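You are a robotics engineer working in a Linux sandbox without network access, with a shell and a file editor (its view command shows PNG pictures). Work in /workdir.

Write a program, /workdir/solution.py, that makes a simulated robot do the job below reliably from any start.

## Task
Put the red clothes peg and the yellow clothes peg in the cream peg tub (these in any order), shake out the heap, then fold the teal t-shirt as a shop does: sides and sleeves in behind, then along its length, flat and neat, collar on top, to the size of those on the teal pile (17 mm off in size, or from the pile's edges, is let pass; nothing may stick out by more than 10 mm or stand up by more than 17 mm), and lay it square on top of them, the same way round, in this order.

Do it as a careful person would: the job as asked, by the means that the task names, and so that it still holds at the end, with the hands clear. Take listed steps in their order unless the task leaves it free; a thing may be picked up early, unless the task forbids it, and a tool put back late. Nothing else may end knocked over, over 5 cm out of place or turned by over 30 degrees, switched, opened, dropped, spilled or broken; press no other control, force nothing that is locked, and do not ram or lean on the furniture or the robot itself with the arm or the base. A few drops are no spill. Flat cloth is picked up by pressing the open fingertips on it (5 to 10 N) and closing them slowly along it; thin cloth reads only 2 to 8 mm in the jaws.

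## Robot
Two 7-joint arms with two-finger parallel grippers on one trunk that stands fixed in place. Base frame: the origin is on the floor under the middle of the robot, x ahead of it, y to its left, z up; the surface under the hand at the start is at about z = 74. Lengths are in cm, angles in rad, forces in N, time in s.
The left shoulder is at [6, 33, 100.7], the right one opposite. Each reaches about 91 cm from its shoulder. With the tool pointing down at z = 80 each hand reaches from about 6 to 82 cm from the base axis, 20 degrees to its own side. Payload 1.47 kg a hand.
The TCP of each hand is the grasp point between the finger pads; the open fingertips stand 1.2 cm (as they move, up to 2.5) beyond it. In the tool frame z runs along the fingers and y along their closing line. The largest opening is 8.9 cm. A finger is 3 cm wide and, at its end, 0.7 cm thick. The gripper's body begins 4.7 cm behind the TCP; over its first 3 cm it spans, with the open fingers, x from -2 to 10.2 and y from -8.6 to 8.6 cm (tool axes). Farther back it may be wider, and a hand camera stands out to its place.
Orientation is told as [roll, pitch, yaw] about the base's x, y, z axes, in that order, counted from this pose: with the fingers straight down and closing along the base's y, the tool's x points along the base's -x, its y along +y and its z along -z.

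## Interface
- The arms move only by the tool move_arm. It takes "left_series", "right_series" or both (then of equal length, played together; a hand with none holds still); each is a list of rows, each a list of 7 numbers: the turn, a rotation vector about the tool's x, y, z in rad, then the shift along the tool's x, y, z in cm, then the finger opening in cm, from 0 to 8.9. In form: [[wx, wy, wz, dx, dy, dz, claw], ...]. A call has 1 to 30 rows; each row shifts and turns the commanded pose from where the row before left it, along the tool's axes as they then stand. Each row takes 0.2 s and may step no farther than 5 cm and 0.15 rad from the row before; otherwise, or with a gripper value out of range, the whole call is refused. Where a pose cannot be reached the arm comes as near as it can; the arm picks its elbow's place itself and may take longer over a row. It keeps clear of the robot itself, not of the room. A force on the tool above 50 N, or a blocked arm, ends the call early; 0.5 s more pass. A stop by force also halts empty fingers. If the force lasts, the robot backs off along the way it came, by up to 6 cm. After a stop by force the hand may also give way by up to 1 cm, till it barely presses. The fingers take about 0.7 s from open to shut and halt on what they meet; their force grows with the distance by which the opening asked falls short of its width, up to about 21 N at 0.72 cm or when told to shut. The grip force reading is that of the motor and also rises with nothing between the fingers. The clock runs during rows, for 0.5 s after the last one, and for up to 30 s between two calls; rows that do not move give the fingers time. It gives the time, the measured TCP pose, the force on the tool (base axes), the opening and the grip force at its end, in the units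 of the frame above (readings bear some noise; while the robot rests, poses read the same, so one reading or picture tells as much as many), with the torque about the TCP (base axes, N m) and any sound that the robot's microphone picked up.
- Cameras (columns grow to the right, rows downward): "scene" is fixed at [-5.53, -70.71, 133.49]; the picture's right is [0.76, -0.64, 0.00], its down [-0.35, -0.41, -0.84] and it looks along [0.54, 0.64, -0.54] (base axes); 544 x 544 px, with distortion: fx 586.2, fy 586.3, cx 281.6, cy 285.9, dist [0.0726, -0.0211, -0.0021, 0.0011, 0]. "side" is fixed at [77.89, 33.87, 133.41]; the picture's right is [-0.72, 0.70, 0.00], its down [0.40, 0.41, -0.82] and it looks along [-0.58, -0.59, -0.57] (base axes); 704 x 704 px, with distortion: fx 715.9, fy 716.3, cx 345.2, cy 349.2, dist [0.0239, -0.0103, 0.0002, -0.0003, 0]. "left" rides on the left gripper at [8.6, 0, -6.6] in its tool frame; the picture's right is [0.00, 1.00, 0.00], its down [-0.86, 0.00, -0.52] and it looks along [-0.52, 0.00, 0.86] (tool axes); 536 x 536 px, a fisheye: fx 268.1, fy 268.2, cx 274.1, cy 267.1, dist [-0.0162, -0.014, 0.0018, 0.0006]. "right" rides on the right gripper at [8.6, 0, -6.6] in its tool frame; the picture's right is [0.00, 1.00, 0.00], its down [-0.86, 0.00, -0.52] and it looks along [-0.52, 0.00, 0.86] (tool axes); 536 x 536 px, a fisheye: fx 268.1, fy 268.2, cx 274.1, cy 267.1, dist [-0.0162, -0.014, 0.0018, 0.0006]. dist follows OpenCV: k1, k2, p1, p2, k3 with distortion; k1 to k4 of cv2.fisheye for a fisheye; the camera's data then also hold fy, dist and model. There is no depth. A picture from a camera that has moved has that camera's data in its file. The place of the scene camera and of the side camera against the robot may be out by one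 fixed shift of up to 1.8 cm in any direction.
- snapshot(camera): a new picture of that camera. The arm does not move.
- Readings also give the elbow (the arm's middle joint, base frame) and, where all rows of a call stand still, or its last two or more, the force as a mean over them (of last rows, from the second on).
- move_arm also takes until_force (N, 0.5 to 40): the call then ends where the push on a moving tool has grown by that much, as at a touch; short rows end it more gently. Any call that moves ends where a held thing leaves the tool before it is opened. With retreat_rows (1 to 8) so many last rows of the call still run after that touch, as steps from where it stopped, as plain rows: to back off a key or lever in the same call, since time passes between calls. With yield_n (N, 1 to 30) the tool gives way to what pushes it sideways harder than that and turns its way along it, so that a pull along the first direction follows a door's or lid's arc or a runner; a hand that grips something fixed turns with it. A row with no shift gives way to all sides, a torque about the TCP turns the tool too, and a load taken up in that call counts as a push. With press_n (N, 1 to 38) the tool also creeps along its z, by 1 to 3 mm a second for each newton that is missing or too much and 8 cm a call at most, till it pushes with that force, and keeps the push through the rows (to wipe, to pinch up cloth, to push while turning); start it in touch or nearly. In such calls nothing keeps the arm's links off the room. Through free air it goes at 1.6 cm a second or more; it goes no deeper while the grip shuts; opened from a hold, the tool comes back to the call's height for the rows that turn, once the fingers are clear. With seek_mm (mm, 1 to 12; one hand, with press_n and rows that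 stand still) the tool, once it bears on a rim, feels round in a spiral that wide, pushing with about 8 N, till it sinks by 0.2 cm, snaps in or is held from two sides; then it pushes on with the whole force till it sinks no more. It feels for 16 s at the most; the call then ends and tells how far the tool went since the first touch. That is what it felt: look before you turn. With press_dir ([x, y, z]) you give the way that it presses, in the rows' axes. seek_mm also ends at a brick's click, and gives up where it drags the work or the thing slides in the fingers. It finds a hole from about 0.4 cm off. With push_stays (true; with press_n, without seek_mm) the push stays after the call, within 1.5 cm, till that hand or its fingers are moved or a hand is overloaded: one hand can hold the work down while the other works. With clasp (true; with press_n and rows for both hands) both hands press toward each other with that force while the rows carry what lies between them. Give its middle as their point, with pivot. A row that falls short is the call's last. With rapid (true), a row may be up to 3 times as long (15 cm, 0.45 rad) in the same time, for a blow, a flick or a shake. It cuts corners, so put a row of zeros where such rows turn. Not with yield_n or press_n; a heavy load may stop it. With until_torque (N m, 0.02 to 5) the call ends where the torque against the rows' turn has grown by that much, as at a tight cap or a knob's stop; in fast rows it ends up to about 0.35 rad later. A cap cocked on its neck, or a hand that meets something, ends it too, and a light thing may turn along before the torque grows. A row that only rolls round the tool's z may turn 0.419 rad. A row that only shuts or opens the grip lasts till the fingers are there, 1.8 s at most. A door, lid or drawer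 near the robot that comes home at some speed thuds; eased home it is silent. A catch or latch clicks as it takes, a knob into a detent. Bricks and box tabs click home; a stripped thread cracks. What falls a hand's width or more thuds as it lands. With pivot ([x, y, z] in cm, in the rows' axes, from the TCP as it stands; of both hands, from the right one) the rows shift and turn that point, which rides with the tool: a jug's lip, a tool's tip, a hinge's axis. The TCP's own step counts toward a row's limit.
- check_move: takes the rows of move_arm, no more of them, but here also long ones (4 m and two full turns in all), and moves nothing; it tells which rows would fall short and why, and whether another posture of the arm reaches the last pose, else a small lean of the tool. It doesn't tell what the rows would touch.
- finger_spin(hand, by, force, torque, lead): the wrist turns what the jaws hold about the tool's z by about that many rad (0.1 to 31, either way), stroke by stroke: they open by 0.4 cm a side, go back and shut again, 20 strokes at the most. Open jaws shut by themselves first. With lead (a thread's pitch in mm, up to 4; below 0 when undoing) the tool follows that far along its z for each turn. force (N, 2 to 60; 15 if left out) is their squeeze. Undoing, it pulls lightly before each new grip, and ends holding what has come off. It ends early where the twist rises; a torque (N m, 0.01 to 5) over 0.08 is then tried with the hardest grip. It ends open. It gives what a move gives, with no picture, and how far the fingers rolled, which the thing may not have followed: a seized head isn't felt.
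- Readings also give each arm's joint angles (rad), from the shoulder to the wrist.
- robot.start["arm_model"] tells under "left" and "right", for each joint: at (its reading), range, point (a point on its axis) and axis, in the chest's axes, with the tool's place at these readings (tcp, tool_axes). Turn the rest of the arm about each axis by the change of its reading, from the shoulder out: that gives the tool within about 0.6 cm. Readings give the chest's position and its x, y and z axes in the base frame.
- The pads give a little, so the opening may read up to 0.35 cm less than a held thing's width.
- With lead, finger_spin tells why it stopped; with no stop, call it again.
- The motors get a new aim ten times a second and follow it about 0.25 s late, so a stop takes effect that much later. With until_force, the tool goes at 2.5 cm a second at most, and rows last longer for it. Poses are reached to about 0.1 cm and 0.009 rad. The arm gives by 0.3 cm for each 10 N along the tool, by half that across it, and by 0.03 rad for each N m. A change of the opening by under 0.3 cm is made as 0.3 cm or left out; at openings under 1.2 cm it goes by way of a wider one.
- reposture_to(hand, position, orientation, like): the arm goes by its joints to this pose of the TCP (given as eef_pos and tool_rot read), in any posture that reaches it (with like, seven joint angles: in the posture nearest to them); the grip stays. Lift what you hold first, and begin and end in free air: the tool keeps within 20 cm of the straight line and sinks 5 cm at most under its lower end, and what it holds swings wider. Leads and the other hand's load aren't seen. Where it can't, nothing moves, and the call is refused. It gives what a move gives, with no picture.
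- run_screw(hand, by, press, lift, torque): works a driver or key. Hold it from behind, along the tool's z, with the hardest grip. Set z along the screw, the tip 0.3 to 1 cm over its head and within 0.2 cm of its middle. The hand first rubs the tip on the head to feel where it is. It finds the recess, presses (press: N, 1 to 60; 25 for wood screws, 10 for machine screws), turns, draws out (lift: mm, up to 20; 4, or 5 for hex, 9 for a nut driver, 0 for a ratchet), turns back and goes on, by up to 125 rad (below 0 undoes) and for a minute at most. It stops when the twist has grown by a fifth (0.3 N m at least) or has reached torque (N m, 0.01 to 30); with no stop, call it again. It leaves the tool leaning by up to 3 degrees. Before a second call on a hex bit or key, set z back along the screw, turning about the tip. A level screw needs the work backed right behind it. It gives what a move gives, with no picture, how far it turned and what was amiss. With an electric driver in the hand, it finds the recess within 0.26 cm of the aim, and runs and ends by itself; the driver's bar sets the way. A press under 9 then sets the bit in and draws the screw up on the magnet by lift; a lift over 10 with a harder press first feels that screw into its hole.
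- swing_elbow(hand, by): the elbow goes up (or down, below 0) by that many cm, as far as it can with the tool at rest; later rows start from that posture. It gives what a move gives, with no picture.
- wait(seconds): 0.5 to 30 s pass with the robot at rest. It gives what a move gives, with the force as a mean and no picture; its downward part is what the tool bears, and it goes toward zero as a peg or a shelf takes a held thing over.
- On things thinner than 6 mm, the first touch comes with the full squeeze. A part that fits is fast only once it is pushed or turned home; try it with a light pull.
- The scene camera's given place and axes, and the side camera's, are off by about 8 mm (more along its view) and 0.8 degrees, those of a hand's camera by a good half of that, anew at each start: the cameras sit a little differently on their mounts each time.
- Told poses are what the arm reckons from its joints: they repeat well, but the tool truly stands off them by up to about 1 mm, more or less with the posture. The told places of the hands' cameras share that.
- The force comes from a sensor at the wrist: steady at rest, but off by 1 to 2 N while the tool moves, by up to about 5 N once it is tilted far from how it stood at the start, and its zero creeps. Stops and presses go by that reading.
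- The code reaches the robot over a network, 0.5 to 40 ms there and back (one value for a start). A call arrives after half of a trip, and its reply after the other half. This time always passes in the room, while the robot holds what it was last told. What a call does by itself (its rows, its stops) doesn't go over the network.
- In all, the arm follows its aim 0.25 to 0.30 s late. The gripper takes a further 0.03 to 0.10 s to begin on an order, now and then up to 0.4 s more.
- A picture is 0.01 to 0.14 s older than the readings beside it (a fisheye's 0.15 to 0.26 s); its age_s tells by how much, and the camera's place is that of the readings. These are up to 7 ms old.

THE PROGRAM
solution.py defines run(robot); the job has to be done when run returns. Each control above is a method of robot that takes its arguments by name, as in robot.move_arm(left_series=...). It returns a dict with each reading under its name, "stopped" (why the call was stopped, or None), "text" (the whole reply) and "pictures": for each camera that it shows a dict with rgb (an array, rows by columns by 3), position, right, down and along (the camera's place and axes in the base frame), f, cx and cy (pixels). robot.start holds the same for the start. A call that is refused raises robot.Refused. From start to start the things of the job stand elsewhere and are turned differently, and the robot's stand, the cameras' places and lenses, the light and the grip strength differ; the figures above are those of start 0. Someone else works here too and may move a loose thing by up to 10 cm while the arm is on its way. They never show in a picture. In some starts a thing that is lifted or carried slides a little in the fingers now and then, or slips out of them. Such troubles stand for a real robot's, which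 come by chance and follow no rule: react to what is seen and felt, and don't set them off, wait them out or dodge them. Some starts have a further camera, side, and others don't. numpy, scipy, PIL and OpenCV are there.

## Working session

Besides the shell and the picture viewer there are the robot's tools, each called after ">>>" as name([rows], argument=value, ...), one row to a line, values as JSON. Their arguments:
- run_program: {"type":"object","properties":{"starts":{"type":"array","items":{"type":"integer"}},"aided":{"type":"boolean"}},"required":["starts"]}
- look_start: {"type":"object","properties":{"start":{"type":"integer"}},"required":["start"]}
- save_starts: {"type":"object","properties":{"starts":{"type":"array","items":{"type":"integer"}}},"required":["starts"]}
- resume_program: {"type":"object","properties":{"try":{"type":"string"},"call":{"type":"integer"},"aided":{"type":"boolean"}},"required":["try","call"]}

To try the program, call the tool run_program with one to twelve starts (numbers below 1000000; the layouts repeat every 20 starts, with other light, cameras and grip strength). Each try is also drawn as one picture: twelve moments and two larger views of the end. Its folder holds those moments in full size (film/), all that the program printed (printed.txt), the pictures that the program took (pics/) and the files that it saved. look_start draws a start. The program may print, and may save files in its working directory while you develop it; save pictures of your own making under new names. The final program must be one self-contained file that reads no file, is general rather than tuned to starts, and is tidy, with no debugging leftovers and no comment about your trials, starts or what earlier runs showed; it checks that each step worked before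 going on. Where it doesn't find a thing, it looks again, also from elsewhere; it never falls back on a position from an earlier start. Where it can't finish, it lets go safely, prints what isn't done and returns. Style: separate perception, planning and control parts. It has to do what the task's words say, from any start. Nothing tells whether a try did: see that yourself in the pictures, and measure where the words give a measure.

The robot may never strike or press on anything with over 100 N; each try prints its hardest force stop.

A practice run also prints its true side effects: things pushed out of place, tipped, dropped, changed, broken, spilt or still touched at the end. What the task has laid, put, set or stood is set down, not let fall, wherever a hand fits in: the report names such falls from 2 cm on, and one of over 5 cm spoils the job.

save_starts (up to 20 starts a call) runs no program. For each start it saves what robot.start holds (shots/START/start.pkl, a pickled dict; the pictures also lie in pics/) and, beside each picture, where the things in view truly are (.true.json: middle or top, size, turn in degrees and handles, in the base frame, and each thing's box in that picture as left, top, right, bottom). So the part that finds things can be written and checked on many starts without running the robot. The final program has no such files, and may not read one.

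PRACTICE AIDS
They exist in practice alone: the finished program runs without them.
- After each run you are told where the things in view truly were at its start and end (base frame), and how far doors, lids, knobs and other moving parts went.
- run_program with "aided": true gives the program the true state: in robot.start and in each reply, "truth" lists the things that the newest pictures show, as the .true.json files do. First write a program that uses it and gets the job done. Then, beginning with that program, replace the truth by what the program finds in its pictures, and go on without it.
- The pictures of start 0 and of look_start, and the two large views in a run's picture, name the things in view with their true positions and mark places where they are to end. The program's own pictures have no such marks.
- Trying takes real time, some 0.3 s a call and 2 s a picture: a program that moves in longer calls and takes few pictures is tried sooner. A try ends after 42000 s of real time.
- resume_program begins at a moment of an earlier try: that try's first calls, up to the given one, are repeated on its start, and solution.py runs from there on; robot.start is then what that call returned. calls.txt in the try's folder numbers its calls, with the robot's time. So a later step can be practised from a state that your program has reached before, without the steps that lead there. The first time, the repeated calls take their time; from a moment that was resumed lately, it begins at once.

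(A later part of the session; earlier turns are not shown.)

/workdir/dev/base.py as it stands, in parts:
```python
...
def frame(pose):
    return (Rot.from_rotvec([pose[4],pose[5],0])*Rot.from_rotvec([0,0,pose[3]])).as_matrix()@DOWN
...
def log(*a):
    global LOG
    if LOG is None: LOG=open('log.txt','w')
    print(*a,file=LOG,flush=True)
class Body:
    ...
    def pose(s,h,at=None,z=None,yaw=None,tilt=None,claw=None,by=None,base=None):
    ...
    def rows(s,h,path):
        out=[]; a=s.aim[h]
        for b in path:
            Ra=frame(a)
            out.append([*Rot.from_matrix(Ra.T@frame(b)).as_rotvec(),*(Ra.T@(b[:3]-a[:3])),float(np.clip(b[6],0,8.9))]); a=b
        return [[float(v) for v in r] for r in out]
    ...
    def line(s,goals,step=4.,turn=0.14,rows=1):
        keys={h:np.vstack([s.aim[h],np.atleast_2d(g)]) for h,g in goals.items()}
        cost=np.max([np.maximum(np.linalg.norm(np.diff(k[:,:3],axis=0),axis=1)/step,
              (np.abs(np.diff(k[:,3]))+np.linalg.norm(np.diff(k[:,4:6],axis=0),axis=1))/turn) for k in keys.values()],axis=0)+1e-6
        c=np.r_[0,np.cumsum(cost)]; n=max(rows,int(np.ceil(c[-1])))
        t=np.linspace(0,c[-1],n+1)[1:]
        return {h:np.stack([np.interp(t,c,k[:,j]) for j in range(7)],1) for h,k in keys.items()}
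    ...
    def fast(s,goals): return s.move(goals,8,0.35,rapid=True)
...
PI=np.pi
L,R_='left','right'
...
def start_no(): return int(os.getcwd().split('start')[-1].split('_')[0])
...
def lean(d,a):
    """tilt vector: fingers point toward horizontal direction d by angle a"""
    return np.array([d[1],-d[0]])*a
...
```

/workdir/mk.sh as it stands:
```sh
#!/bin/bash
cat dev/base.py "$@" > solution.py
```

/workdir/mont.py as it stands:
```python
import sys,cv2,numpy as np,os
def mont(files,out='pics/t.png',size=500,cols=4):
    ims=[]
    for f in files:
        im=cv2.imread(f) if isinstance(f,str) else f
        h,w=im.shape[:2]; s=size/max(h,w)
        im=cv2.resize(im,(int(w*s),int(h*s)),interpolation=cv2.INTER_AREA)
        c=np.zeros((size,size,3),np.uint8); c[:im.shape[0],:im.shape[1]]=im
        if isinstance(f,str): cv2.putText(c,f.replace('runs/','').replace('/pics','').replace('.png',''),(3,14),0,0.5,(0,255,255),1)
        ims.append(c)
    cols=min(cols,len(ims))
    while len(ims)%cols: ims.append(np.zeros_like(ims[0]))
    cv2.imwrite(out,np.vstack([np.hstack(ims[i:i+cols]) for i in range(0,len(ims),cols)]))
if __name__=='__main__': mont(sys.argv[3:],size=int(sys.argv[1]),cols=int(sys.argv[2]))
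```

>>> run_program(starts=[0,3,11,12,13,17,18,2,1], aided=true)

```text
start 0: the program ran to its end; ended at 8 s after 33 calls; force stops 0; side effects: none; picture: runs/009_start0/film.png
truly, at the start (base frame, cm): red clothes peg middle [39.1, -31.4, 75.6], turned -86.0 degrees; peg tub top [50.6, -34.5, 75.2], turned -90.0 degrees; yellow clothes peg middle [39.1, -36.9, 75.6], turned -86.0 degrees; teal t-shirt middle [44.9, 0.3, 77.0], its own corners (two of the hem, then the upper outer ends) [[37.8, -0.5, 74.2], [43.3, 0.1, 74.1], [48.5, -9.9, 74.1], [38.9, 7.8, 74.1]], the middle of its top edge [53.5, -2.4, 74.4], 20% lying open; folded teal t-shirt middle [43.1, -52.6, 77.9], turned -89.0 degrees; folded teal t-shirt middle [44.1, -52.2, 75.8], turned -92.0 degrees; plywood shirt board middle [43.6, -45.9, 74.4], turned -90.0 degrees; cream peg tub middle [50.6, -34.5, 76.8], turned -90.0 degrees
truly, at the end (base frame, cm): red clothes peg middle [39.1, -31.4, 75.6], turned -86.0 degrees; peg tub top [50.6, -34.5, 75.2], turned -90.0 degrees; yellow clothes peg middle [39.1, -36.9, 75.6], turned -86.0 degrees; teal t-shirt middle [44.9, 0.3, 77.0], its own corners (two of the hem, then the upper outer ends) [[37.8, -0.5, 74.2], [43.3, 0.1, 74.1], [48.5, -9.9, 74.1], [38.9, 7.8, 74.1]], the middle of its top edge [53.5, -2.4, 74.4], 20% lying open; cream peg tub middle [50.6, -34.5, 76.8], turned -90.0 degrees

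start 3: the program ran to its end; ended at 22 s after 10 calls; force stops 0; side effects: none; picture: runs/009_start3/film.png
truly, at the start (base frame, cm): red clothes peg middle [44.7, -38.7, 75.6], turned 154.0 degrees; peg tub top [55.5, -43.3, 75.2], turned -91.0 degrees; yellow clothes peg middle [44.0, -45.5, 75.6], turned -87.0 degrees; teal t-shirt middle [48.1, -7.3, 77.0], its own corners (two of the hem, then the upper outer ends) [[55.2, -6.5, 74.2], [49.7, -7.1, 74.1], [44.5, 2.9, 74.1], [54.1, -14.8, 74.1]], the middle of its top edge [39.5, -4.6, 74.4], 20% lying open; folded teal t-shirt middle [47.6, -61.3, 77.9], turned -90.0 degrees; folded teal t-shirt middle [48.6, -61.0, 75.8], turned -93.0 degrees; plywood shirt board middle [48.3, -54.6, 74.4], turned -91.0 degrees; cream peg tub middle [55.5, -43.3, 76.8], turned -91.0 degrees
truly, at the end (base frame, cm): red clothes peg middle [44.8, -38.7, 75.6], turned 155.0 degrees; peg tub top [55.6, -43.3, 75.2], turned -91.0 degrees; yellow clothes peg middle [44.1, -45.6, 75.6], turned -87.0 degrees; teal t-shirt middle [48.1, -7.3, 77.0], its own corners (two of the hem, then the upper outer ends) [[55.2, -6.5, 74.2], [49.7, -7.1, 74.1], [44.5, 2.9, 74.1], [54.1, -14.8, 74.1]], the middle of its top edge [39.5, -4.6, 74.4], 20% lying open; cream peg tub middle [55.6, -43.3, 76.8], turned -91.0 degrees; folded teal t-shirt middle [47.8, -61.4, 77.9], turned -90.0 degrees; plywood shirt board middle [48.4, -54.7, 74.4], turned -91.0 degrees; folded teal t-shirt middle [48.8, -61.0, 75.8], turned -92.0 degrees

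start 11: the program ran to its end; ended at 22 s after 10 calls; force stops 0; side effects: none; picture: runs/009_start11/film.png
truly, at the start (base frame, cm): red clothes peg middle [37.7, -38.2, 75.6], turned -126.0 degrees; peg tub top [47.1, -40.9, 75.2], turned -89.0 degrees; yellow clothes peg middle [35.7, -43.6, 75.6], turned -85.0 degrees; teal t-shirt middle [43.1, -7.3, 77.0], its own corners (two of the hem, then the upper outer ends) [[50.2, -6.5, 74.2], [44.7, -7.1, 74.1], [39.5, 2.9, 74.1], [49.1, -14.8, 74.1]], the middle of its top edge [34.5, -4.6, 74.4], 20% lying open; folded teal t-shirt middle [40.0, -59.2, 77.9], turned -88.0 degrees; cream peg tub middle [47.1, -40.9, 76.8], turned -89.0 degrees; plywood shirt board middle [40.4, -52.5, 74.4], turned -89.0 degrees; folded teal t-shirt middle [41.0, -58.7, 75.8], turned -90.0 degrees
truly, at the end (base frame, cm): red clothes peg middle [37.9, -38.4, 75.6], turned -125.0 degrees; peg tub top [47.5, -40.9, 75.2], turned -87.0 degrees; yellow clothes peg middle [36.1, -43.9, 75.6], turned -83.0 degrees; teal t-shirt middle [43.1, -7.3, 77.0], its own corners (two of the hem, then the upper outer ends) [[50.2, -6.5, 74.2], [44.7, -7.1, 74.1], [39.5, 2.9, 74.1], [49.1, -14.8, 74.1]], the middle of its top edge [34.5, -4.6, 74.4], 20% lying open; cream peg tub middle [47.5, -40.9, 76.8], turned -87.0 degrees; folded teal t-shirt middle [40.8, -59.4, 77.9], turned -86.0 degrees; plywood shirt board middle [41.0, -52.7, 74.4], turned -87.0 degrees; folded teal t-shirt middle [42.0, -58.7, 75.8], turned -89.0 degrees

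start 12: the program ran to its end; ended at 22 s after 10 calls; force stops 0; side effects: none; picture: runs/009_start12/film.png
truly, at the start (base frame, cm): red clothes peg middle [42.2, -37.5, 75.6], turned -86.0 degrees; peg tub top [53.7, -40.5, 75.2], turned -90.0 degrees; yellow clothes peg middle [39.8, -42.5, 75.6], turned -92.0 degrees; teal t-shirt middle [48.1, -7.2, 77.0], its own corners (two of the hem, then the upper outer ends) [[55.2, -6.5, 74.2], [49.7, -7.1, 74.1], [44.5, 2.9, 74.1], [54.1, -14.8, 74.1]], the middle of its top edge [39.5, -4.6, 74.4], 20% lying open; folded teal t-shirt middle [46.2, -58.7, 77.9], turned -89.0 degrees; folded teal t-shirt middle [47.2, -58.3, 75.8], turned -91.0 degrees; plywood shirt board middle [46.7, -52.0, 74.4], turned -90.0 degrees; cream peg tub middle [53.7, -40.5, 76.8], turned -90.0 degrees
truly, at the end (base frame, cm): red clothes peg middle [42.7, -38.7, 75.6], turned -79.0 degrees; peg tub top [54.5, -40.3, 75.2], turned -83.0 degrees; yellow clothes peg middle [41.0, -44.0, 75.6], turned -84.0 degrees; teal t-shirt middle [48.1, -7.2, 77.0], its own corners (two of the hem, then the upper outer ends) [[55.2, -6.5, 74.2], [49.7, -7.1, 74.1], [44.5, 2.9, 74.1], [54.1, -14.8, 74.1]], the middle of its top edge [39.5, -4.6, 74.4], 20% lying open; cream peg tub middle [54.5, -40.3, 76.8], turned -83.0 degrees; folded teal t-shirt middle [49.3, -59.2, 77.9], turned -82.0 degrees; plywood shirt board middle [49.0, -52.5, 74.4], turned -83.0 degrees; folded teal t-shirt middle [50.5, -58.2, 75.8], turned -84.0 degrees

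start 13: the program ran to its end; ended at 22 s after 10 calls; force stops 0; side effects: none; picture: runs/009_start13/film.png
truly, at the start (base frame, cm): red clothes peg middle [37.2, -38.1, 75.6], turned -92.0 degrees; peg tub top [48.3, -42.3, 75.2], turned -96.0 degrees; yellow clothes peg middle [37.6, -42.8, 75.6], turned 75.0 degrees; teal t-shirt middle [43.1, -7.2, 77.0], its own corners (two of the hem, then the upper outer ends) [[50.2, -6.5, 74.2], [44.7, -7.1, 74.1], [39.5, 2.9, 74.1], [49.1, -14.8, 74.1]], the middle of its top edge [34.5, -4.6, 74.4], 20% lying open; folded teal t-shirt middle [38.9, -59.6, 77.9], turned -95.0 degrees; folded teal t-shirt middle [39.9, -59.8, 75.8], turned -97.0 degrees; plywood shirt board middle [40.1, -53.0, 74.4], turned -96.0 degrees; cream peg tub middle [48.3, -42.3, 76.8], turned -96.0 degrees; pink washing tub middle [63.4, 26.5, 77.5], turned -8.0 degrees
truly, at the end (base frame, cm): red clothes peg middle [37.1, -38.3, 75.6], turned -92.0 degrees; peg tub top [48.2, -42.5, 75.2], turned -96.0 degrees; yellow clothes peg middle [37.5, -42.9, 75.6], turned 75.0 degrees; teal t-shirt middle [43.1, -7.2, 77.0], its own corners (two of the hem, then the upper outer ends) [[50.2, -6.5, 74.2], [44.7, -7.1, 74.1], [39.5, 2.9, 74.1], [49.1, -14.8, 74.1]], the middle of its top edge [34.5, -4.6, 74.4], 20% lying open; cream peg tub middle [48.2, -42.5, 76.8], turned -96.0 degrees; folded teal t-shirt middle [38.7, -59.7, 77.9], turned -95.0 degrees; plywood shirt board middle [40.0, -53.2, 74.4], turned -96.0 degrees; folded teal t-shirt middle [39.7, -59.9, 75.8], turned -98.0 degrees; pink washing tub middle [63.4, 26.5, 77.5], turned -8.0 degrees

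start 17: the program ran to its end; ended at 22 s after 10 calls; force stops 0; side effects: none; picture: runs/009_start17/film.png
truly, at the start (base frame, cm): red clothes peg middle [34.6, -39.5, 75.6], turned -82.0 degrees; peg tub top [46.3, -41.7, 75.2], turned -86.0 degrees; yellow clothes peg middle [35.0, -45.0, 75.6], turned -82.0 degrees; teal t-shirt middle [44.9, -4.7, 77.0], its own corners (two of the hem, then the upper outer ends) [[37.8, -5.5, 74.2], [43.3, -4.9, 74.1], [48.5, -14.9, 74.1], [38.9, 2.8, 74.1]], the middle of its top edge [53.5, -7.4, 74.4], 20% lying open; cream peg tub middle [46.3, -41.7, 76.8], turned -86.0 degrees; plywood shirt board middle [40.0, -53.7, 74.4], turned -86.0 degrees; folded teal t-shirt middle [40.0, -60.4, 77.9], turned -85.0 degrees; folded teal t-shirt middle [41.2, -59.6, 75.8], turned -88.0 degrees; pink washing tub middle [59.0, 32.3, 77.5], turned -3.0 degrees
truly, at the end (base frame, cm): red clothes peg middle [34.4, -39.6, 75.6], turned -86.0 degrees; peg tub top [46.0, -42.5, 75.2], turned -90.0 degrees; yellow clothes peg middle [34.5, -45.1, 75.6], turned -86.0 degrees; teal t-shirt middle [44.9, -4.7, 77.0], its own corners (two of the hem, then the upper outer ends) [[37.8, -5.5, 74.2], [43.3, -4.9, 74.1], [48.5, -14.9, 74.1], [38.9, 2.8, 74.1]], the middle of its top edge [53.5, -7.4, 74.4], 20% lying open; cream peg tub middle [46.0, -42.5, 76.8], turned -90.0 degrees; folded teal t-shirt middle [38.5, -60.7, 77.9], turned -88.0 degrees; plywood shirt board middle [39.0, -54.1, 74.4], turned -90.0 degrees; folded teal t-shirt middle [39.5, -60.3, 75.8], turned -91.0 degrees; pink washing tub middle [59.0, 32.3, 77.5], turned -3.0 degrees

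start 18: the program ran to its end; ended at 22 s after 10 calls; force stops 0; side effects: none; picture: runs/009_start18/film.png
truly, at the start (base frame, cm): red clothes peg middle [41.1, -43.3, 75.6], turned -83.0 degrees; peg tub top [52.7, -45.8, 75.2], turned -87.0 degrees; yellow clothes peg middle [41.3, -48.8, 75.6], turned -83.0 degrees; teal t-shirt middle [48.1, -12.3, 77.0], its own corners (two of the hem, then the upper outer ends) [[55.2, -11.5, 74.2], [49.7, -12.1, 74.1], [44.5, -2.1, 74.1], [54.1, -19.8, 74.1]], the middle of its top edge [39.5, -9.6, 74.4], 20% lying open; folded teal t-shirt middle [46.0, -64.2, 77.9], turned -86.0 degrees; plywood shirt board middle [46.2, -57.6, 74.4], turned -87.0 degrees; folded teal t-shirt middle [47.2, -63.6, 75.8], turned -89.0 degrees; cream peg tub middle [52.7, -45.8, 76.8], turned -87.0 degrees
truly, at the end (base frame, cm): red clothes peg middle [40.5, -43.7, 75.6], turned -92.0 degrees; peg tub top [51.6, -47.8, 75.2], turned -96.0 degrees; yellow clothes peg middle [40.0, -49.2, 75.6], turned -92.0 degrees; teal t-shirt middle [48.1, -12.3, 77.0], its own corners (two of the hem, then the upper outer ends) [[55.2, -11.5, 74.2], [49.7, -12.1, 74.1], [44.5, -2.1, 74.1], [54.1, -19.8, 74.1]], the middle of its top edge [39.5, -9.6, 74.4], 20% lying open; cream peg tub middle [51.6, -47.8, 76.8], turned -96.0 degrees; plywood shirt board middle [43.6, -58.6, 74.4], turned -96.0 degrees; folded teal t-shirt middle [42.4, -65.2, 77.9], turned -94.0 degrees; folded teal t-shirt middle [43.4, -65.3, 75.8], turned -97.0 degrees

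start 2: the program crashed; ended at 0 s after 1 calls; force stops 0; side effects: none; picture: runs/009_start2/film.png
truly, at the start (base frame, cm): red clothes peg middle [36.0, -35.6, 75.6], turned -85.0 degrees; peg tub top [47.5, -38.5, 75.2], turned -89.0 degrees; yellow clothes peg middle [36.1, -41.1, 75.6], turned -85.0 degrees; teal t-shirt middle [44.9, -4.7, 77.0], its own corners (two of the hem, then the upper outer ends) [[37.8, -5.5, 74.2], [43.3, -4.9, 74.1], [48.5, -14.9, 74.1], [38.9, 2.8, 74.1]], the middle of its top edge [53.5, -7.4, 74.4], 20% lying open; folded teal t-shirt middle [40.2, -56.8, 77.9], turned -88.0 degrees; folded teal t-shirt middle [41.2, -56.3, 75.8], turned -91.0 degrees; plywood shirt board middle [40.6, -50.1, 74.4], turned -89.0 degrees; cream peg tub middle [47.5, -38.5, 76.8], turned -89.0 degrees
truly, at the end (base frame, cm): red clothes peg middle [36.0, -35.6, 75.6], turned -85.0 degrees; peg tub top [47.5, -38.5, 75.2], turned -89.0 degrees; yellow clothes peg middle [36.1, -41.1, 75.6], turned -85.0 degrees; teal t-shirt middle [44.9, -4.7, 77.0], its own corners (two of the hem, then the upper outer ends) [[37.8, -5.5, 74.2], [43.3, -4.9, 74.1], [48.5, -14.9, 74.1], [38.9, 2.8, 74.1]], the middle of its top edge [53.5, -7.4, 74.4], 20% lying open; folded teal t-shirt middle [40.2, -56.8, 77.9], turned -88.0 degrees; folded teal t-shirt middle [41.2, -56.3, 75.8], turned -91.0 degrees; plywood shirt board middle [40.6, -50.1, 74.4], turned -89.0 degrees; cream peg tub middle [47.5, -38.5, 76.8], turned -89.0 degrees
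Traceback (most recent call last):
  File "solution.py", line 233, in run
    push(c,a,0,[(c+d*12,a)],13)
    ~~~~^^^^^^^^^^^^^^^^^^^^^^^
  File "solution.py", line 221, in push
    ease(b,{R_:[b.pose(R_,at=[*(c-e*(half+3.5)),90],yaw=yaw),b.pose(R_,at=[*(c-e*(half+3.5)),zp],yaw=yaw)]},12)
    ~~~~^^^^^^^^^^^^^^^^^^^^^^^^^^^^^^^^^^^^^^^^^^^^^^^^^^^^^^^^^^^^^^^^^^^^^^^^^^^^^^^^^^^^^^^^^^^^^^^^^^^^^^^
  File "solution.py", line 167, in ease
    return b.play(out,rapid=True,**opt)
           ~~~~~~^^^^^^^^^^^^^^^^^^^^^^
  File "solution.py", line 80, in play
    s.r=s.robot.move_arm(**{h+'_series':s.rows(h,p[i:i+30]) for h,p in paths.items()},**opt); s.n+=1
        ~~~~~~~~~~~~~~~~^^^^^^^^^^^^^^^^^^^^^^^^^^^^^^^^^^^^^^^^^^^^^^^^^^^^^^^^^^^^^^^^^^^^
Refused: row 5 steps farther than a row can; nothing moved

start 1: the program crashed; ended at 0 s after 1 calls; force stops 0; side effects: none; picture: runs/009_start1/film.png
truly, at the start (base frame, cm): red clothes peg middle [38.3, -33.5, 75.6], turned -95.0 degrees; peg tub top [49.2, -38.2, 75.2], turned -99.0 degrees; yellow clothes peg middle [35.1, -39.7, 75.6], turned -104.0 degrees; teal t-shirt middle [44.9, 0.3, 77.0], its own corners (two of the hem, then the upper outer ends) [[37.8, -0.5, 74.2], [43.3, 0.1, 74.1], [48.5, -9.9, 74.1], [38.9, 7.8, 74.1]], the middle of its top edge [53.5, -2.4, 74.4], 20% lying open; folded teal t-shirt middle [39.1, -55.1, 77.9], turned -97.0 degrees; folded teal t-shirt middle [40.1, -55.4, 75.8], turned -100.0 degrees; plywood shirt board middle [40.6, -48.5, 74.4], turned -99.0 degrees; cream peg tub middle [49.2, -38.2, 76.8], turned -99.0 degrees
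truly, at the end (base frame, cm): red clothes peg middle [38.3, -33.5, 75.6], turned -95.0 degrees; peg tub top [49.2, -38.2, 75.2], turned -99.0 degrees; yellow clothes peg middle [35.1, -39.7, 75.6], turned -104.0 degrees; teal t-shirt middle [44.9, 0.3, 77.0], its own corners (two of the hem, then the upper outer ends) [[37.8, -0.5, 74.2], [43.3, 0.1, 74.1], [48.5, -9.9, 74.1], [38.9, 7.8, 74.1]], the middle of its top edge [53.5, -2.4, 74.4], 20% lying open; folded teal t-shirt middle [39.1, -55.1, 77.9], turned -97.0 degrees; folded teal t-shirt middle [40.1, -55.4, 75.8], turned -100.0 degrees; plywood shirt board middle [40.6, -48.5, 74.4], turned -99.0 degrees; cream peg tub middle [49.2, -38.2, 76.8], turned -99.0 degrees
Traceback (most recent call last):
  File "solution.py", line 233, in run
    push(c,a,0,[(c+d*12,a)],13)
    ~~~~^^^^^^^^^^^^^^^^^^^^^^^
  File "solution.py", line 221, in push
    ease(b,{R_:[b.pose(R_,at=[*(c-e*(half+3.5)),90],yaw=yaw),b.pose(R_,at=[*(c-e*(half+3.5)),zp],yaw=yaw)]},12)
    ~~~~^^^^^^^^^^^^^^^^^^^^^^^^^^^^^^^^^^^^^^^^^^^^^^^^^^^^^^^^^^^^^^^^^^^^^^^^^^^^^^^^^^^^^^^^^^^^^^^^^^^^^^^
  File "solution.py", line 167, in ease
    return b.play(out,rapid=True,**opt)
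           ~~~~~~^^^^^^^^^^^^^^^^^^^^^^
  File "solution.py", line 80, in play
    s.r=s.robot.move_arm(**{h+'_series':s.rows(h,p[i:i+30]) for h,p in paths.items()},**opt); s.n+=1
        ~~~~~~~~~~~~~~~~^^^^^^^^^^^^^^^^^^^^^^^^^^^^^^^^^^^^^^^^^^^^^^^^^^^^^^^^^^^^^^^^^^^^
Refused: row 5 steps farther than a row can; nothing moved
```

```bash
cd /workdir; grep -v '^#' runs/009_start0/log.txt | cut -c1-420 | head -8; grep -v '^#' runs/009_start0/log.txt | cut -c1-150 | tail -n +9; for k in 3 11 12 13 17 18; do grep -E '^(START|AIM|RES)' runs/009_start$k/log.txt | cut -c1-90; done
```

```text
58 -22 0 0.6 0.7 20 right hand would fall short: row 17 (row 17: the arm would meet the robot's body; short by 2.8 cm and 0.0 rad; another posture of the arm reaches the last pose)
58 -22 0 0.4 0.5 19 left hand would fall short: row 7, 8 (row 7: the arm is stretched; short by 1.4 cm and 0.017 rad; no clear posture reaches the last pose from here; it does with the tool turned by [0.367, -0.367, 0.087] rad about the base axes)
55 -25 0 0.6 0.7 19 left hand would fall short: row 8, 14, 15 (row 8: the arm is stretched; short by 0.7 cm and 0.017 rad; no clear posture reaches the last pose from here; it does with the tool turned by [0.244, 0.0, 0.087] rad about the base axes)
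55 -25 0 0.4 0.5 19 left hand would fall short: row 7, 8 (row 7: the arm is stretched; short by 1.5 cm and 0.017 rad; no clear posture reaches the last pose from here; it does with the tool turned by [0.262, 0.0, 0.07] rad about the base axes)
52 -20 0 0.6 0.7 18 left hand would fall short: row 17 (row 17: the arm would meet the other arm; short by 2.4 cm and 0.105 rad; no clear posture reaches the last pose from here; it does with the tool turned by [0.175, 0.192, 0.07] rad about the base axes)
52 -20 0 0.4 0.5 18 every row is in reach
50 -25 0 0.6 0.7 19 right hand would fall short: row 17, 18, 19 (row 17: the arm would meet the robot's body; short by 1.7 cm and 0.052 rad; another posture of the arm reaches the last pose)
50 -25 0 0.4 0.5 18 left hand would fall short: row 7, 16, 17 (row 7: the arm is stretched; short by 0.9 cm and 0.017 rad; another posture of the arm reaches the last pose)
48 -15 0 0.6 0.7 17 right hand would fall short: row 13, 14, 15, 16, 17 (row 13: the arm would meet the robot's body; short by 2.0 cm and 0.0 rad; ano
48 -15 0 0.4 0.5 16 every row is in reach
55 -30 0 0.6 0.7 20 left hand would fall short: row 8, 9 (row 8: the arm is stretched; short by 3.1 cm and 0.052 rad; another posture of the arm reach
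55 -30 0 0.4 0.5 20 left hand would fall short: row 7, 8, 9 (row 7: the arm is stretched; short by 2.0 cm and 0.017 rad; another posture of the arm re
55 -25 -20 0.6 0.7 20 left hand would fall short: row 9 (row 9: the arm is stretched; short by 3.7 cm and 0.052 rad; no clear posture reaches the last
right hand would fall short: row 18, 19, 20 (row 18: the arm would meet the robot's body; short by 3.1 cm and 0.07 rad; another posture of the arm rea
55 -25 -20 0.4 0.5 20 left hand would fall short: row 7, 8, 9 (row 7: the arm is stretched; short by 0.7 cm and 0.017 rad; no clear posture reaches th
50 -28 -25 0.6 0.7 20 left hand would fall short: row 9 (row 9: the arm is stretched; short by 2.6 cm and 0.052 rad; no clear posture reaches the last
right hand would fall short: row 16, 17 (row 16: the arm would meet the robot's body; short by 3.4 cm and 0.0 rad; another posture of the arm reaches 
50 -28 -25 0.4 0.5 20 left hand would fall short: row 8, 9 (row 8: the arm is stretched; short by 4.2 cm and 0.052 rad; no clear posture reaches the l
50 -22 -20 0.6 0.7 19 right hand would fall short: row 15, 16 (row 15: the arm would meet the robot's body; short by 4.4 cm and 0.0 rad; another postu
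50 -22 -20 0.4 0.5 19 left hand would fall short: row 8 (row 8: the arm is stretched; short by 2.7 cm and 0.035 rad; no clear posture reaches the last
48 -30 -30 0.6 0.7 21 left hand would fall short: row 9, 10 (row 9: the arm is stretched; short by 2.1 cm and 0.035 rad; no clear posture reaches the 
right hand would fall short: row 17, 18 (row 17: the arm would meet the robot's body; short by 4.2 cm and 0.0 rad; another posture of the arm reaches 
48 -30 -30 0.4 0.5 20 left hand would fall short: row 8, 9 (row 8: the arm is stretched; short by 4.6 cm and 0.07 rad; no clear posture reaches the la
right hand would fall short: row 18 (row 18: joint 4, 7 at its end (1 is at the shoulder); short by 1.1 cm and 0.0 rad; another posture of the arm rea
45 -25 -20 0.6 0.7 19 right hand would fall short: row 14, 15, 16 (row 14: joint 4, 7 at its end (1 is at the shoulder); short by 0.5 cm and 0.0 rad; 
45 -25 -20 0.4 0.5 18 right hand would fall short: row 15, 16 (row 15: joint 4, 7 at its end (1 is at the shoulder); short by 0.6 cm and 0.0 rad; anot
45 -30 -35 0.6 0.7 21 left hand would fall short: row 10 (row 10: the arm is stretched; short by 3.2 cm and 0.035 rad; no clear posture reaches the la
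right hand would fall short: row 16, 17, 18 (row 16: joint 4, 7 at its end (1 is at the shoulder); short by 1.0 cm and 0.0 rad; another posture of the
45 -30 -35 0.4 0.5 20 left hand would fall short: row 8, 9 (row 8: the arm is stretched; short by 3.4 cm and 0.052 rad; no clear posture reaches the l
right hand would fall short: row 17, 18 (row 17: joint 4, 7 at its end (1 is at the shoulder); short by 1.2 cm and 0.0 rad; another posture of the arm
42 -35 -40 0.6 0.7 22 left hand would fall short: row 10 (row 10: the arm is stretched; short by 4.5 cm and 0.087 rad; another posture of the arm reac
right hand would fall short: row 17, 18, 19 (row 17: joint 4, 7 at its end (1 is at the shoulder); short by 4.5 cm and 0.017 rad; another posture of t
42 -35 -40 0.4 0.5 21 left hand would fall short: row 8, 9, 10 (row 8: the arm is stretched; short by 2.9 cm and 0.052 rad; another posture of the arm
right hand would fall short: row 17, 18, 19 (row 17: joint 4, 7 at its end (1 is at the shoulder); short by 0.5 cm and 0.0 rad; another posture of the
50 -32 -20 0.6 0.7 21 left hand would fall short: row 9, 10 (row 9: the arm is stretched; short by 4.1 cm and 0.07 rad; another posture of the arm rea
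right hand would fall short: row 18 (row 18: joint 4, 7 at its end (1 is at the shoulder); short by 2.5 cm and 0.0 rad; another posture of the arm rea
50 -32 -20 0.4 0.5 20 left hand would fall short: row 7, 8, 9 (row 7: the arm is stretched; short by 1.3 cm and 0.017 rad; no clear posture reaches th
right hand would fall short: row 18 (row 18: the arm would meet the robot's body; short by 0.6 cm and 0.0 rad; another posture of the arm reaches the 
45 -28 -10 0.6 0.7 19 right hand would fall short: row 15, 16, 17, 18, 19 (row 15: the arm would meet the robot's body; short by 2.9 cm and 0.0 rad; a
45 -28 -10 0.4 0.5 18 left hand would fall short: row 8 (row 8: the arm is stretched; short by 3.2 cm and 0.017 rad; another posture of the arm reache
right hand would fall short: row 15, 16 (row 15: the arm would meet the robot's body; short by 2.2 cm and 0.0 rad; another posture of the arm reaches 
START 0 [48.3, -54.6, 74.4] -91.0
AIM [ 50.88892311 -42.88259939] -91.0
RES 0 [('plywood shirt board', [50.7, -42.7, 74.4], -91.0), ('folded teal t-shirtT', [50.1
AIM [ 48.3 -54.6] -91.0
RES 0 [('plywood shirt board', [48.4, -54.7, 74.4], -91.0), ('folded teal t-shirtT', [47.8
START 1 [40.4, -52.5, 74.4] -89.0
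AIM [ 44.31741522 -41.1574316 ] -89.0
RES 1 [('plywood shirt board', [43.8, -41.0, 74.4], -88.0), ('folded teal t-shirtT', [43.5
AIM [ 40.4 -52.5] -89.0
RES 1 [('plywood shirt board', [41.0, -52.7, 74.4], -87.0), ('folded teal t-shirtT', [40.8
START 2 [46.7, -52.0, 74.4] -90.0
AIM [ 52.97224675 -41.76970574] -90.0
RES 2 [('plywood shirt board', [51.1, -41.2, 74.4], -84.0), ('folded teal t-shirtT', [51.2
AIM [ 46.7 -52. ] -90.0
RES 2 [('plywood shirt board', [49.0, -52.5, 74.4], -83.0), ('folded teal t-shirtT', [49.3
START 3 [40.1, -53.0, 74.4] -96.0
AIM [ 41.69614708 -41.10172028] -105.82213363081412
RES 3 [('plywood shirt board', [41.9, -41.0, 74.4], -106.0), ('folded teal t-shirtT', [39.
AIM [ 40.1 -53. ] -96.00000000000001
RES 3 [('plywood shirt board', [40.0, -53.2, 74.4], -96.0), ('folded teal t-shirtT', [38.7
START 4 [40.0, -53.7, 74.4] -86.0
AIM [ 39.69811033 -41.6921442 ] -101.27887453682196
RES 4 [('plywood shirt board', [39.5, -41.4, 74.4], -100.0), ('folded teal t-shirtT', [37.
AIM [ 40.  -53.7] -86.0
RES 4 [('plywood shirt board', [39.0, -54.1, 74.4], -90.0), ('folded teal t-shirtT', [38.5
START 5 [46.2, -57.6, 74.4] -87.0
AIM [ 46.4409156  -45.57313852] -111.55533407703527
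RES 5 [('plywood shirt board', [45.1, -44.3, 74.4], -106.0), ('folded teal t-shirtT', [42.
AIM [ 46.2 -57.6] -87.0
RES 5 [('plywood shirt board', [43.6, -58.6, 74.4], -96.0), ('folded teal t-shirtT', [42.4
```

```bash
cd /workdir; cat > dev/e8.py <<'E'
import re
def tw(a): return np.array([np.cos(a),np.sin(a)])
def lay_path(b,c,a,t0,t1,s0,s1,sr):
    d=tw(a); u=tw(a+PI/2); G={}
    for h,s in ((L,1),(R_,-1)):
        def at(s_,z,tl,sd):
            p=b.pose(h,yaw=(1.5 if s>0 else 0.5)*PI+a,tilt=lean(d,tl)+lean(-u*s,sd if s>0 else sr),claw=0); p[:3]=np.array([*(c+d*s_+u*s*7.5),z])-2.43*frame(p)[:,2]; return p
        G[h]=[at(11,103,t0,s0),at(12,98.5,t0,s0),at(3,92,(t0+t1)/2,s0*.8),at(-7,83,t1,(s0+2*s1)/3),at(-10.5,80,t1,s1),at(-11.5,83,t1*.7,s1),at(-11,90,t1/2,s1)]
    return G
def run(robot):
    b=Body(robot); n=start_no()
    b.fast({L:b.pose(L,at=[45,20,105],yaw=1.5*PI),R_:b.pose(R_,at=[45,-20,105],yaw=.5*PI)})
    b.fast({L:b.pose(L,at=[43,5.5,90]),R_:b.pose(R_,at=[43,-9.5,90])})
    b.fast({L:b.pose(L,at=[40,5.5,105]),R_:b.pose(R_,at=[40,-9.5,105])})
    t0,t1,s0,s1,sr=[(0.6,0.5,0.6,0.2,0.15),(0.6,0.5,0.75,0.35,0.0),(0.6,0.35,0.6,0.2,0.15),(0.6,0.5,0.6,0.3,0.35)][n]
    log('RES',t0,t1,s0,s1,sr)
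    for x in (41,44,47,50):
        out=[]
        for y in (-48,-44,-40,-36,-32,-28):
            P=b.line(lay_path(b,np.array([x,y]),0,t0,t1,s0,s1,sr),4.0,0.14)
            t=robot.check_move(**{h+'_series':b.rows(h,p[:30]) for h,p in P.items()})['text']
            log(x,y,len(P[L]),t)
            o=''
            for l in t.split('\n'):
                m=re.match(r'(\w)\w+ hand would fall short: row ([\d, ]+) \(row \d+: (.*?);.*?short by ([\d.]+)',l)
                if m: o+=f"{m[1]}{int(m[2].split(',')[0])-len(P[L])}x{len(m[2].split(','))}{'S' if 'stretched' in m[3] else 'B' if 'body' in m[3] else 'O' if 'other' in m[3] else 'J'}{m[4]} "
            out.append(f'{o or "ok":22}')
        log('RES',x,'|'.join(out))
E
./mk.sh dev/e8.py
```

```text
(no output)
```

>>> run_program(starts=[0,1,2,3], aided=true)

```text
start 0: the program ran to its end; ended at 7 s after 27 calls; force stops 0; side effects: none; picture: runs/010_start0/film.png
truly, at the start (base frame, cm): red clothes peg middle [39.1, -31.4, 75.6], turned -86.0 degrees; peg tub top [50.6, -34.5, 75.2], turned -90.0 degrees; yellow clothes peg middle [39.1, -36.9, 75.6], turned -86.0 degrees; teal t-shirt middle [44.9, 0.3, 77.0], its own corners (two of the hem, then the upper outer ends) [[37.8, -0.5, 74.2], [43.3, 0.1, 74.1], [48.5, -9.9, 74.1], [38.9, 7.8, 74.1]], the middle of its top edge [53.5, -2.4, 74.4], 20% lying open; folded teal t-shirt middle [43.1, -52.6, 77.9], turned -89.0 degrees; folded teal t-shirt middle [44.1, -52.2, 75.8], turned -92.0 degrees; plywood shirt board middle [43.6, -45.9, 74.4], turned -90.0 degrees; cream peg tub middle [50.6, -34.5, 76.8], turned -90.0 degrees
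truly, at the end (base frame, cm): red clothes peg middle [39.1, -31.4, 75.6], turned -86.0 degrees; peg tub top [50.6, -34.5, 75.2], turned -90.0 degrees; yellow clothes peg middle [39.1, -36.9, 75.6], turned -86.0 degrees; teal t-shirt middle [44.9, 0.3, 77.0], its own corners (two of the hem, then the upper outer ends) [[37.8, -0.5, 74.2], [43.3, 0.1, 74.1], [48.5, -9.9, 74.1], [38.9, 7.8, 74.1]], the middle of its top edge [53.5, -2.4, 74.4], 20% lying open; cream peg tub middle [50.6, -34.5, 76.8], turned -90.0 degrees

start 1: the program ran to its end; ended at 7 s after 27 calls; force stops 0; side effects: none; picture: runs/010_start1/film.png
truly, at the start (base frame, cm): red clothes peg middle [38.3, -33.5, 75.6], turned -95.0 degrees; peg tub top [49.2, -38.2, 75.2], turned -99.0 degrees; yellow clothes peg middle [35.1, -39.7, 75.6], turned -104.0 degrees; teal t-shirt middle [44.9, 0.3, 77.0], its own corners (two of the hem, then the upper outer ends) [[37.8, -0.5, 74.2], [43.3, 0.1, 74.1], [48.5, -9.9, 74.1], [38.9, 7.8, 74.1]], the middle of its top edge [53.5, -2.4, 74.4], 20% lying open; folded teal t-shirt middle [39.1, -55.1, 77.9], turned -97.0 degrees; folded teal t-shirt middle [40.1, -55.4, 75.8], turned -100.0 degrees; plywood shirt board middle [40.6, -48.5, 74.4], turned -99.0 degrees; cream peg tub middle [49.2, -38.2, 76.8], turned -99.0 degrees
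truly, at the end (base frame, cm): red clothes peg middle [38.3, -33.5, 75.6], turned -95.0 degrees; peg tub top [49.2, -38.2, 75.2], turned -99.0 degrees; yellow clothes peg middle [35.1, -39.7, 75.6], turned -104.0 degrees; teal t-shirt middle [44.9, 0.3, 77.0], its own corners (two of the hem, then the upper outer ends) [[37.8, -0.5, 74.2], [43.3, 0.1, 74.1], [48.5, -9.9, 74.1], [38.9, 7.8, 74.1]], the middle of its top edge [53.5, -2.4, 74.4], 20% lying open; cream peg tub middle [49.2, -38.2, 76.8], turned -99.0 degrees

start 2: the program ran to its end; ended at 6 s after 27 calls; force stops 0; side effects: none; picture: runs/010_start2/film.png
truly, at the start (base frame, cm): red clothes peg middle [36.0, -35.6, 75.6], turned -85.0 degrees; peg tub top [47.5, -38.5, 75.2], turned -89.0 degrees; yellow clothes peg middle [36.1, -41.1, 75.6], turned -85.0 degrees; teal t-shirt middle [44.9, -4.7, 77.0], its own corners (two of the hem, then the upper outer ends) [[37.8, -5.5, 74.2], [43.3, -4.9, 74.1], [48.5, -14.9, 74.1], [38.9, 2.8, 74.1]], the middle of its top edge [53.5, -7.4, 74.4], 20% lying open; folded teal t-shirt middle [40.2, -56.8, 77.9], turned -88.0 degrees; folded teal t-shirt middle [41.2, -56.3, 75.8], turned -91.0 degrees; plywood shirt board middle [40.6, -50.1, 74.4], turned -89.0 degrees; cream peg tub middle [47.5, -38.5, 76.8], turned -89.0 degrees
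truly, at the end (base frame, cm): red clothes peg middle [36.0, -35.6, 75.6], turned -85.0 degrees; peg tub top [47.5, -38.5, 75.2], turned -89.0 degrees; yellow clothes peg middle [36.1, -41.1, 75.6], turned -85.0 degrees; teal t-shirt middle [44.9, -4.7, 77.0], its own corners (two of the hem, then the upper outer ends) [[37.8, -5.5, 74.2], [43.3, -4.9, 74.1], [48.5, -14.9, 74.1], [38.9, 2.8, 74.1]], the middle of its top edge [53.5, -7.4, 74.4], 20% lying open; cream peg tub middle [47.5, -38.5, 76.8], turned -89.0 degrees

start 3: the program ran to its end; ended at 8 s after 27 calls; force stops 0; side effects: none; picture: runs/010_start3/film.png
truly, at the start (base frame, cm): red clothes peg middle [44.7, -38.7, 75.6], turned 154.0 degrees; peg tub top [55.5, -43.3, 75.2], turned -91.0 degrees; yellow clothes peg middle [44.0, -45.5, 75.6], turned -87.0 degrees; teal t-shirt middle [48.1, -7.3, 77.0], its own corners (two of the hem, then the upper outer ends) [[55.2, -6.5, 74.2], [49.7, -7.1, 74.1], [44.5, 2.9, 74.1], [54.1, -14.8, 74.1]], the middle of its top edge [39.5, -4.6, 74.4], 20% lying open; folded teal t-shirt middle [47.6, -61.3, 77.9], turned -90.0 degrees; folded teal t-shirt middle [48.6, -61.0, 75.8], turned -93.0 degrees; plywood shirt board middle [48.3, -54.6, 74.4], turned -91.0 degrees; cream peg tub middle [55.5, -43.3, 76.8], turned -91.0 degrees
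truly, at the end (base frame, cm): red clothes peg middle [44.7, -38.7, 75.6], turned 154.0 degrees; peg tub top [55.5, -43.3, 75.2], turned -91.0 degrees; yellow clothes peg middle [44.0, -45.5, 75.6], turned -87.0 degrees; teal t-shirt middle [48.1, -7.3, 77.0], its own corners (two of the hem, then the upper outer ends) [[55.2, -6.5, 74.2], [49.7, -7.1, 74.1], [44.5, 2.9, 74.1], [54.1, -14.8, 74.1]], the middle of its top edge [39.5, -4.6, 74.4], 20% lying open; pink washing tub middle [59.5, 29.5, 77.5], turned 14.0 degrees
```

```bash
cd /workdir; grep -h RES runs/010_*/log.txt
```

```text
RES 0.6 0.5 0.6 0.2 0.15
RES 41 l-4x2O2.5             |l-4x2O1.0             |l-3x1O2.9             |ok                    |r-3x1B3.7             |r-4x2B2.7             
RES 44 l-3x1O3.0             |l-3x1O1.9             |ok                    |ok                    |ok                    |r-3x1B1.8             
RES 47 l-12x3S0.5            |ok                    |ok                    |ok                    |ok                    |ok                    
RES 50 l-12x2S2.5            |ok                    |ok                    |ok                    |ok                    |ok                    
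RES 0.6 0.5 0.75 0.35 0.0
RES 41 l-3x1O3.7             |l-3x1O1.9             |ok                    |r-3x1B2.9             |r-4x2B1.3             |r-4x2J1.8             
RES 44 l-2x1O1.9             |ok                    |ok                    |ok                    |r-2x3B2.6             |r-3x1J1.8             
RES 47 ok                    |ok                    |ok                    |ok                    |ok                    |ok                    
RES 50 l-11x1S2.2            |ok                    |ok                    |ok                    |ok                    |ok                    
RES 0.6 0.35 0.6 0.2 0.15
RES 41 l-2x1O1.2             |ok                    |ok                    |ok                    |ok                    |r-3x1B0.6             
RES 44 l0x1S2.0              |ok                    |ok                    |ok                    |ok                    |ok                    
RES 47 l-11x1S2.7            |ok                    |ok                    |ok                    |ok                    |ok                    
RES 50 l-12x2S1.7            |ok                    |ok                    |ok                    |ok                    |ok                    
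RES 0.6 0.5 0.6 0.3 0.35
RES 41 l-3x1O3.7             |l-3x1O2.9             |ok                    |ok                    |ok                    |r-3x1B2.8             
RES 44 ok                    |ok                    |ok                    |ok                    |ok                    |ok                    
RES 47 l-11x1S3.0            |ok                    |ok                    |ok                    |ok                    |ok                    
RES 50 l-12x2S2.1            |ok                    |ok                    |ok                    |ok                    |ok                    
```

```bash
cd /workdir
python - <<'E'
import cv2
from mont import mont
def crop(f,x0,y0,s):
    return cv2.imread('runs/007_start0/'+f)[y0:y0+s,x0:x0+s]
mont([crop('v_tp_right.png',140,130,280),crop('v_t1_side.png',310,130,300),crop('v_l_side.png',210,370,290),crop('v_lp_left.png',140,130,280),crop('v_la_left.png',140,130,280),crop('v_s1p_right.png',140,130,280)],size=560,cols=3)
E
tail -22 runs/007_start0/log.txt | cut -c1-330 | head -12
```

```text
{'name': 'teal t-shirt', 'centre': [36.7, -3.4, 75.5], 'corners': [[24.8, 5.4, 74.9], [25.1, -11.9, 74.8], [47.0, -11.4, 76.6], [45.7, 6.2, 76.0]], 'top_z': 78.3, 'own_corners': [[27.8, 0.0, 76.4], [29.1, -7.1, 75.3], [35.0, -11.0, 75.4], [36.5, 1.4, 75.1]], 'lies_open': 0.29, 'neck': [24.0, -3.1, 74.2]}
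#50 t=93.5 rt=4 n=4 l [40.23, 34.81, 112.03, 3.14, 0.0, 0.0] err=[0.23, -0.19, 0.03] F=[0.0, -0.1, 0.0] gap=8.89 g=0.2 {'rapid': True}  
#51 t=95.4 rt=4 n=5 r [45.87, -2.64, 82.4, 1.6, -0.0, 0.0] err=[0.02, -0.02, -0.18] F=[1.1, -0.4, -0.2] gap=6.05 g=0.1 {'rapid': True}  
#52 t=96.3 rt=8 n=2 r [45.77, -2.61, 77.07, 1.6, 0.0, 0.0] err=[-0.08, 0.01, -0.11] F=[0.1, 0.0, -0.1] gap=6.05 g=0.3   
#53 t=98.2 rt=51 n=7 r [43.17, -2.57, 77.01, 1.6, 0.01, -0.0] err=[0.13, 0.15, -0.17] F=[2.7, 0.3, 6.4] gap=0.73 g=17.6 {'press_n': 6}  
#54 snap right {'own_corners': [[28.1, 0.0, 76.4], [29.3, -6.7, 75.1], [35.2, -10.8, 75.4], [36.7, 1.4, 75.1]], 'neck': [24.2, -3.1, 74.2], 'lies_open': 0.27, 'top_z': 78.4}
#55 t=101.6 rt=74 n=10 r [25.03, -3.36, 106.62, 1.6, 0.0, 0.0] err=[-0.02, 0.0, -0.09] F=[0.2, 0.1, -1.0] gap=0.66 g=17.0 {'rapid': True}  
#56 snap side {'own_corners': [[22.0, 1.4, 88.8], [22.0, -9.8, 86.3], [27.3, -8.8, 81.3], [24.3, 1.2, 96.1]], 'neck': [21.4, -3.3, 84.8], 'lies_open': 0.11, 'top_z': 107.0}
#57 snap scene {'own_corners': [[22.1, 1.5, 88.8], [22.0, -10.0, 86.3], [27.4, -9.2, 81.4], [24.3, 1.2, 96.1]], 'neck': [21.6, -3.3, 84.8], 'lies_open': 0.11, 'top_z': 107.0}
#58 snap left {'own_corners': [[22.2, 1.5, 88.8], [22.2, -10.1, 86.3], [27.6, -9.5, 81.5], [24.4, 1.2, 96.1]], 'neck': [21.9, -3.4, 84.7], 'lies_open': 0.11, 'top_z': 107.0}
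#59 t=105.2 rt=58 n=14 r [56.02, -52.38, 105.89, 1.59, 0.0, -0.0] err=[-0.08, -0.0, -0.11] F=[0.1, 0.3, -0.7] gap=0.66 g=17.1 {'rapid': True}  
#60 snap side {'own_corners': [[53.4, -47.7, 88.0], [53.3, -59.1, 85.6], [58.5, -58.3, 80.7], [55.5, -47.8, 95.4]], 'neck': [53.0, -52.4, 84.0], 'lies_open': 0.11, 'top_z': 106.2}
```

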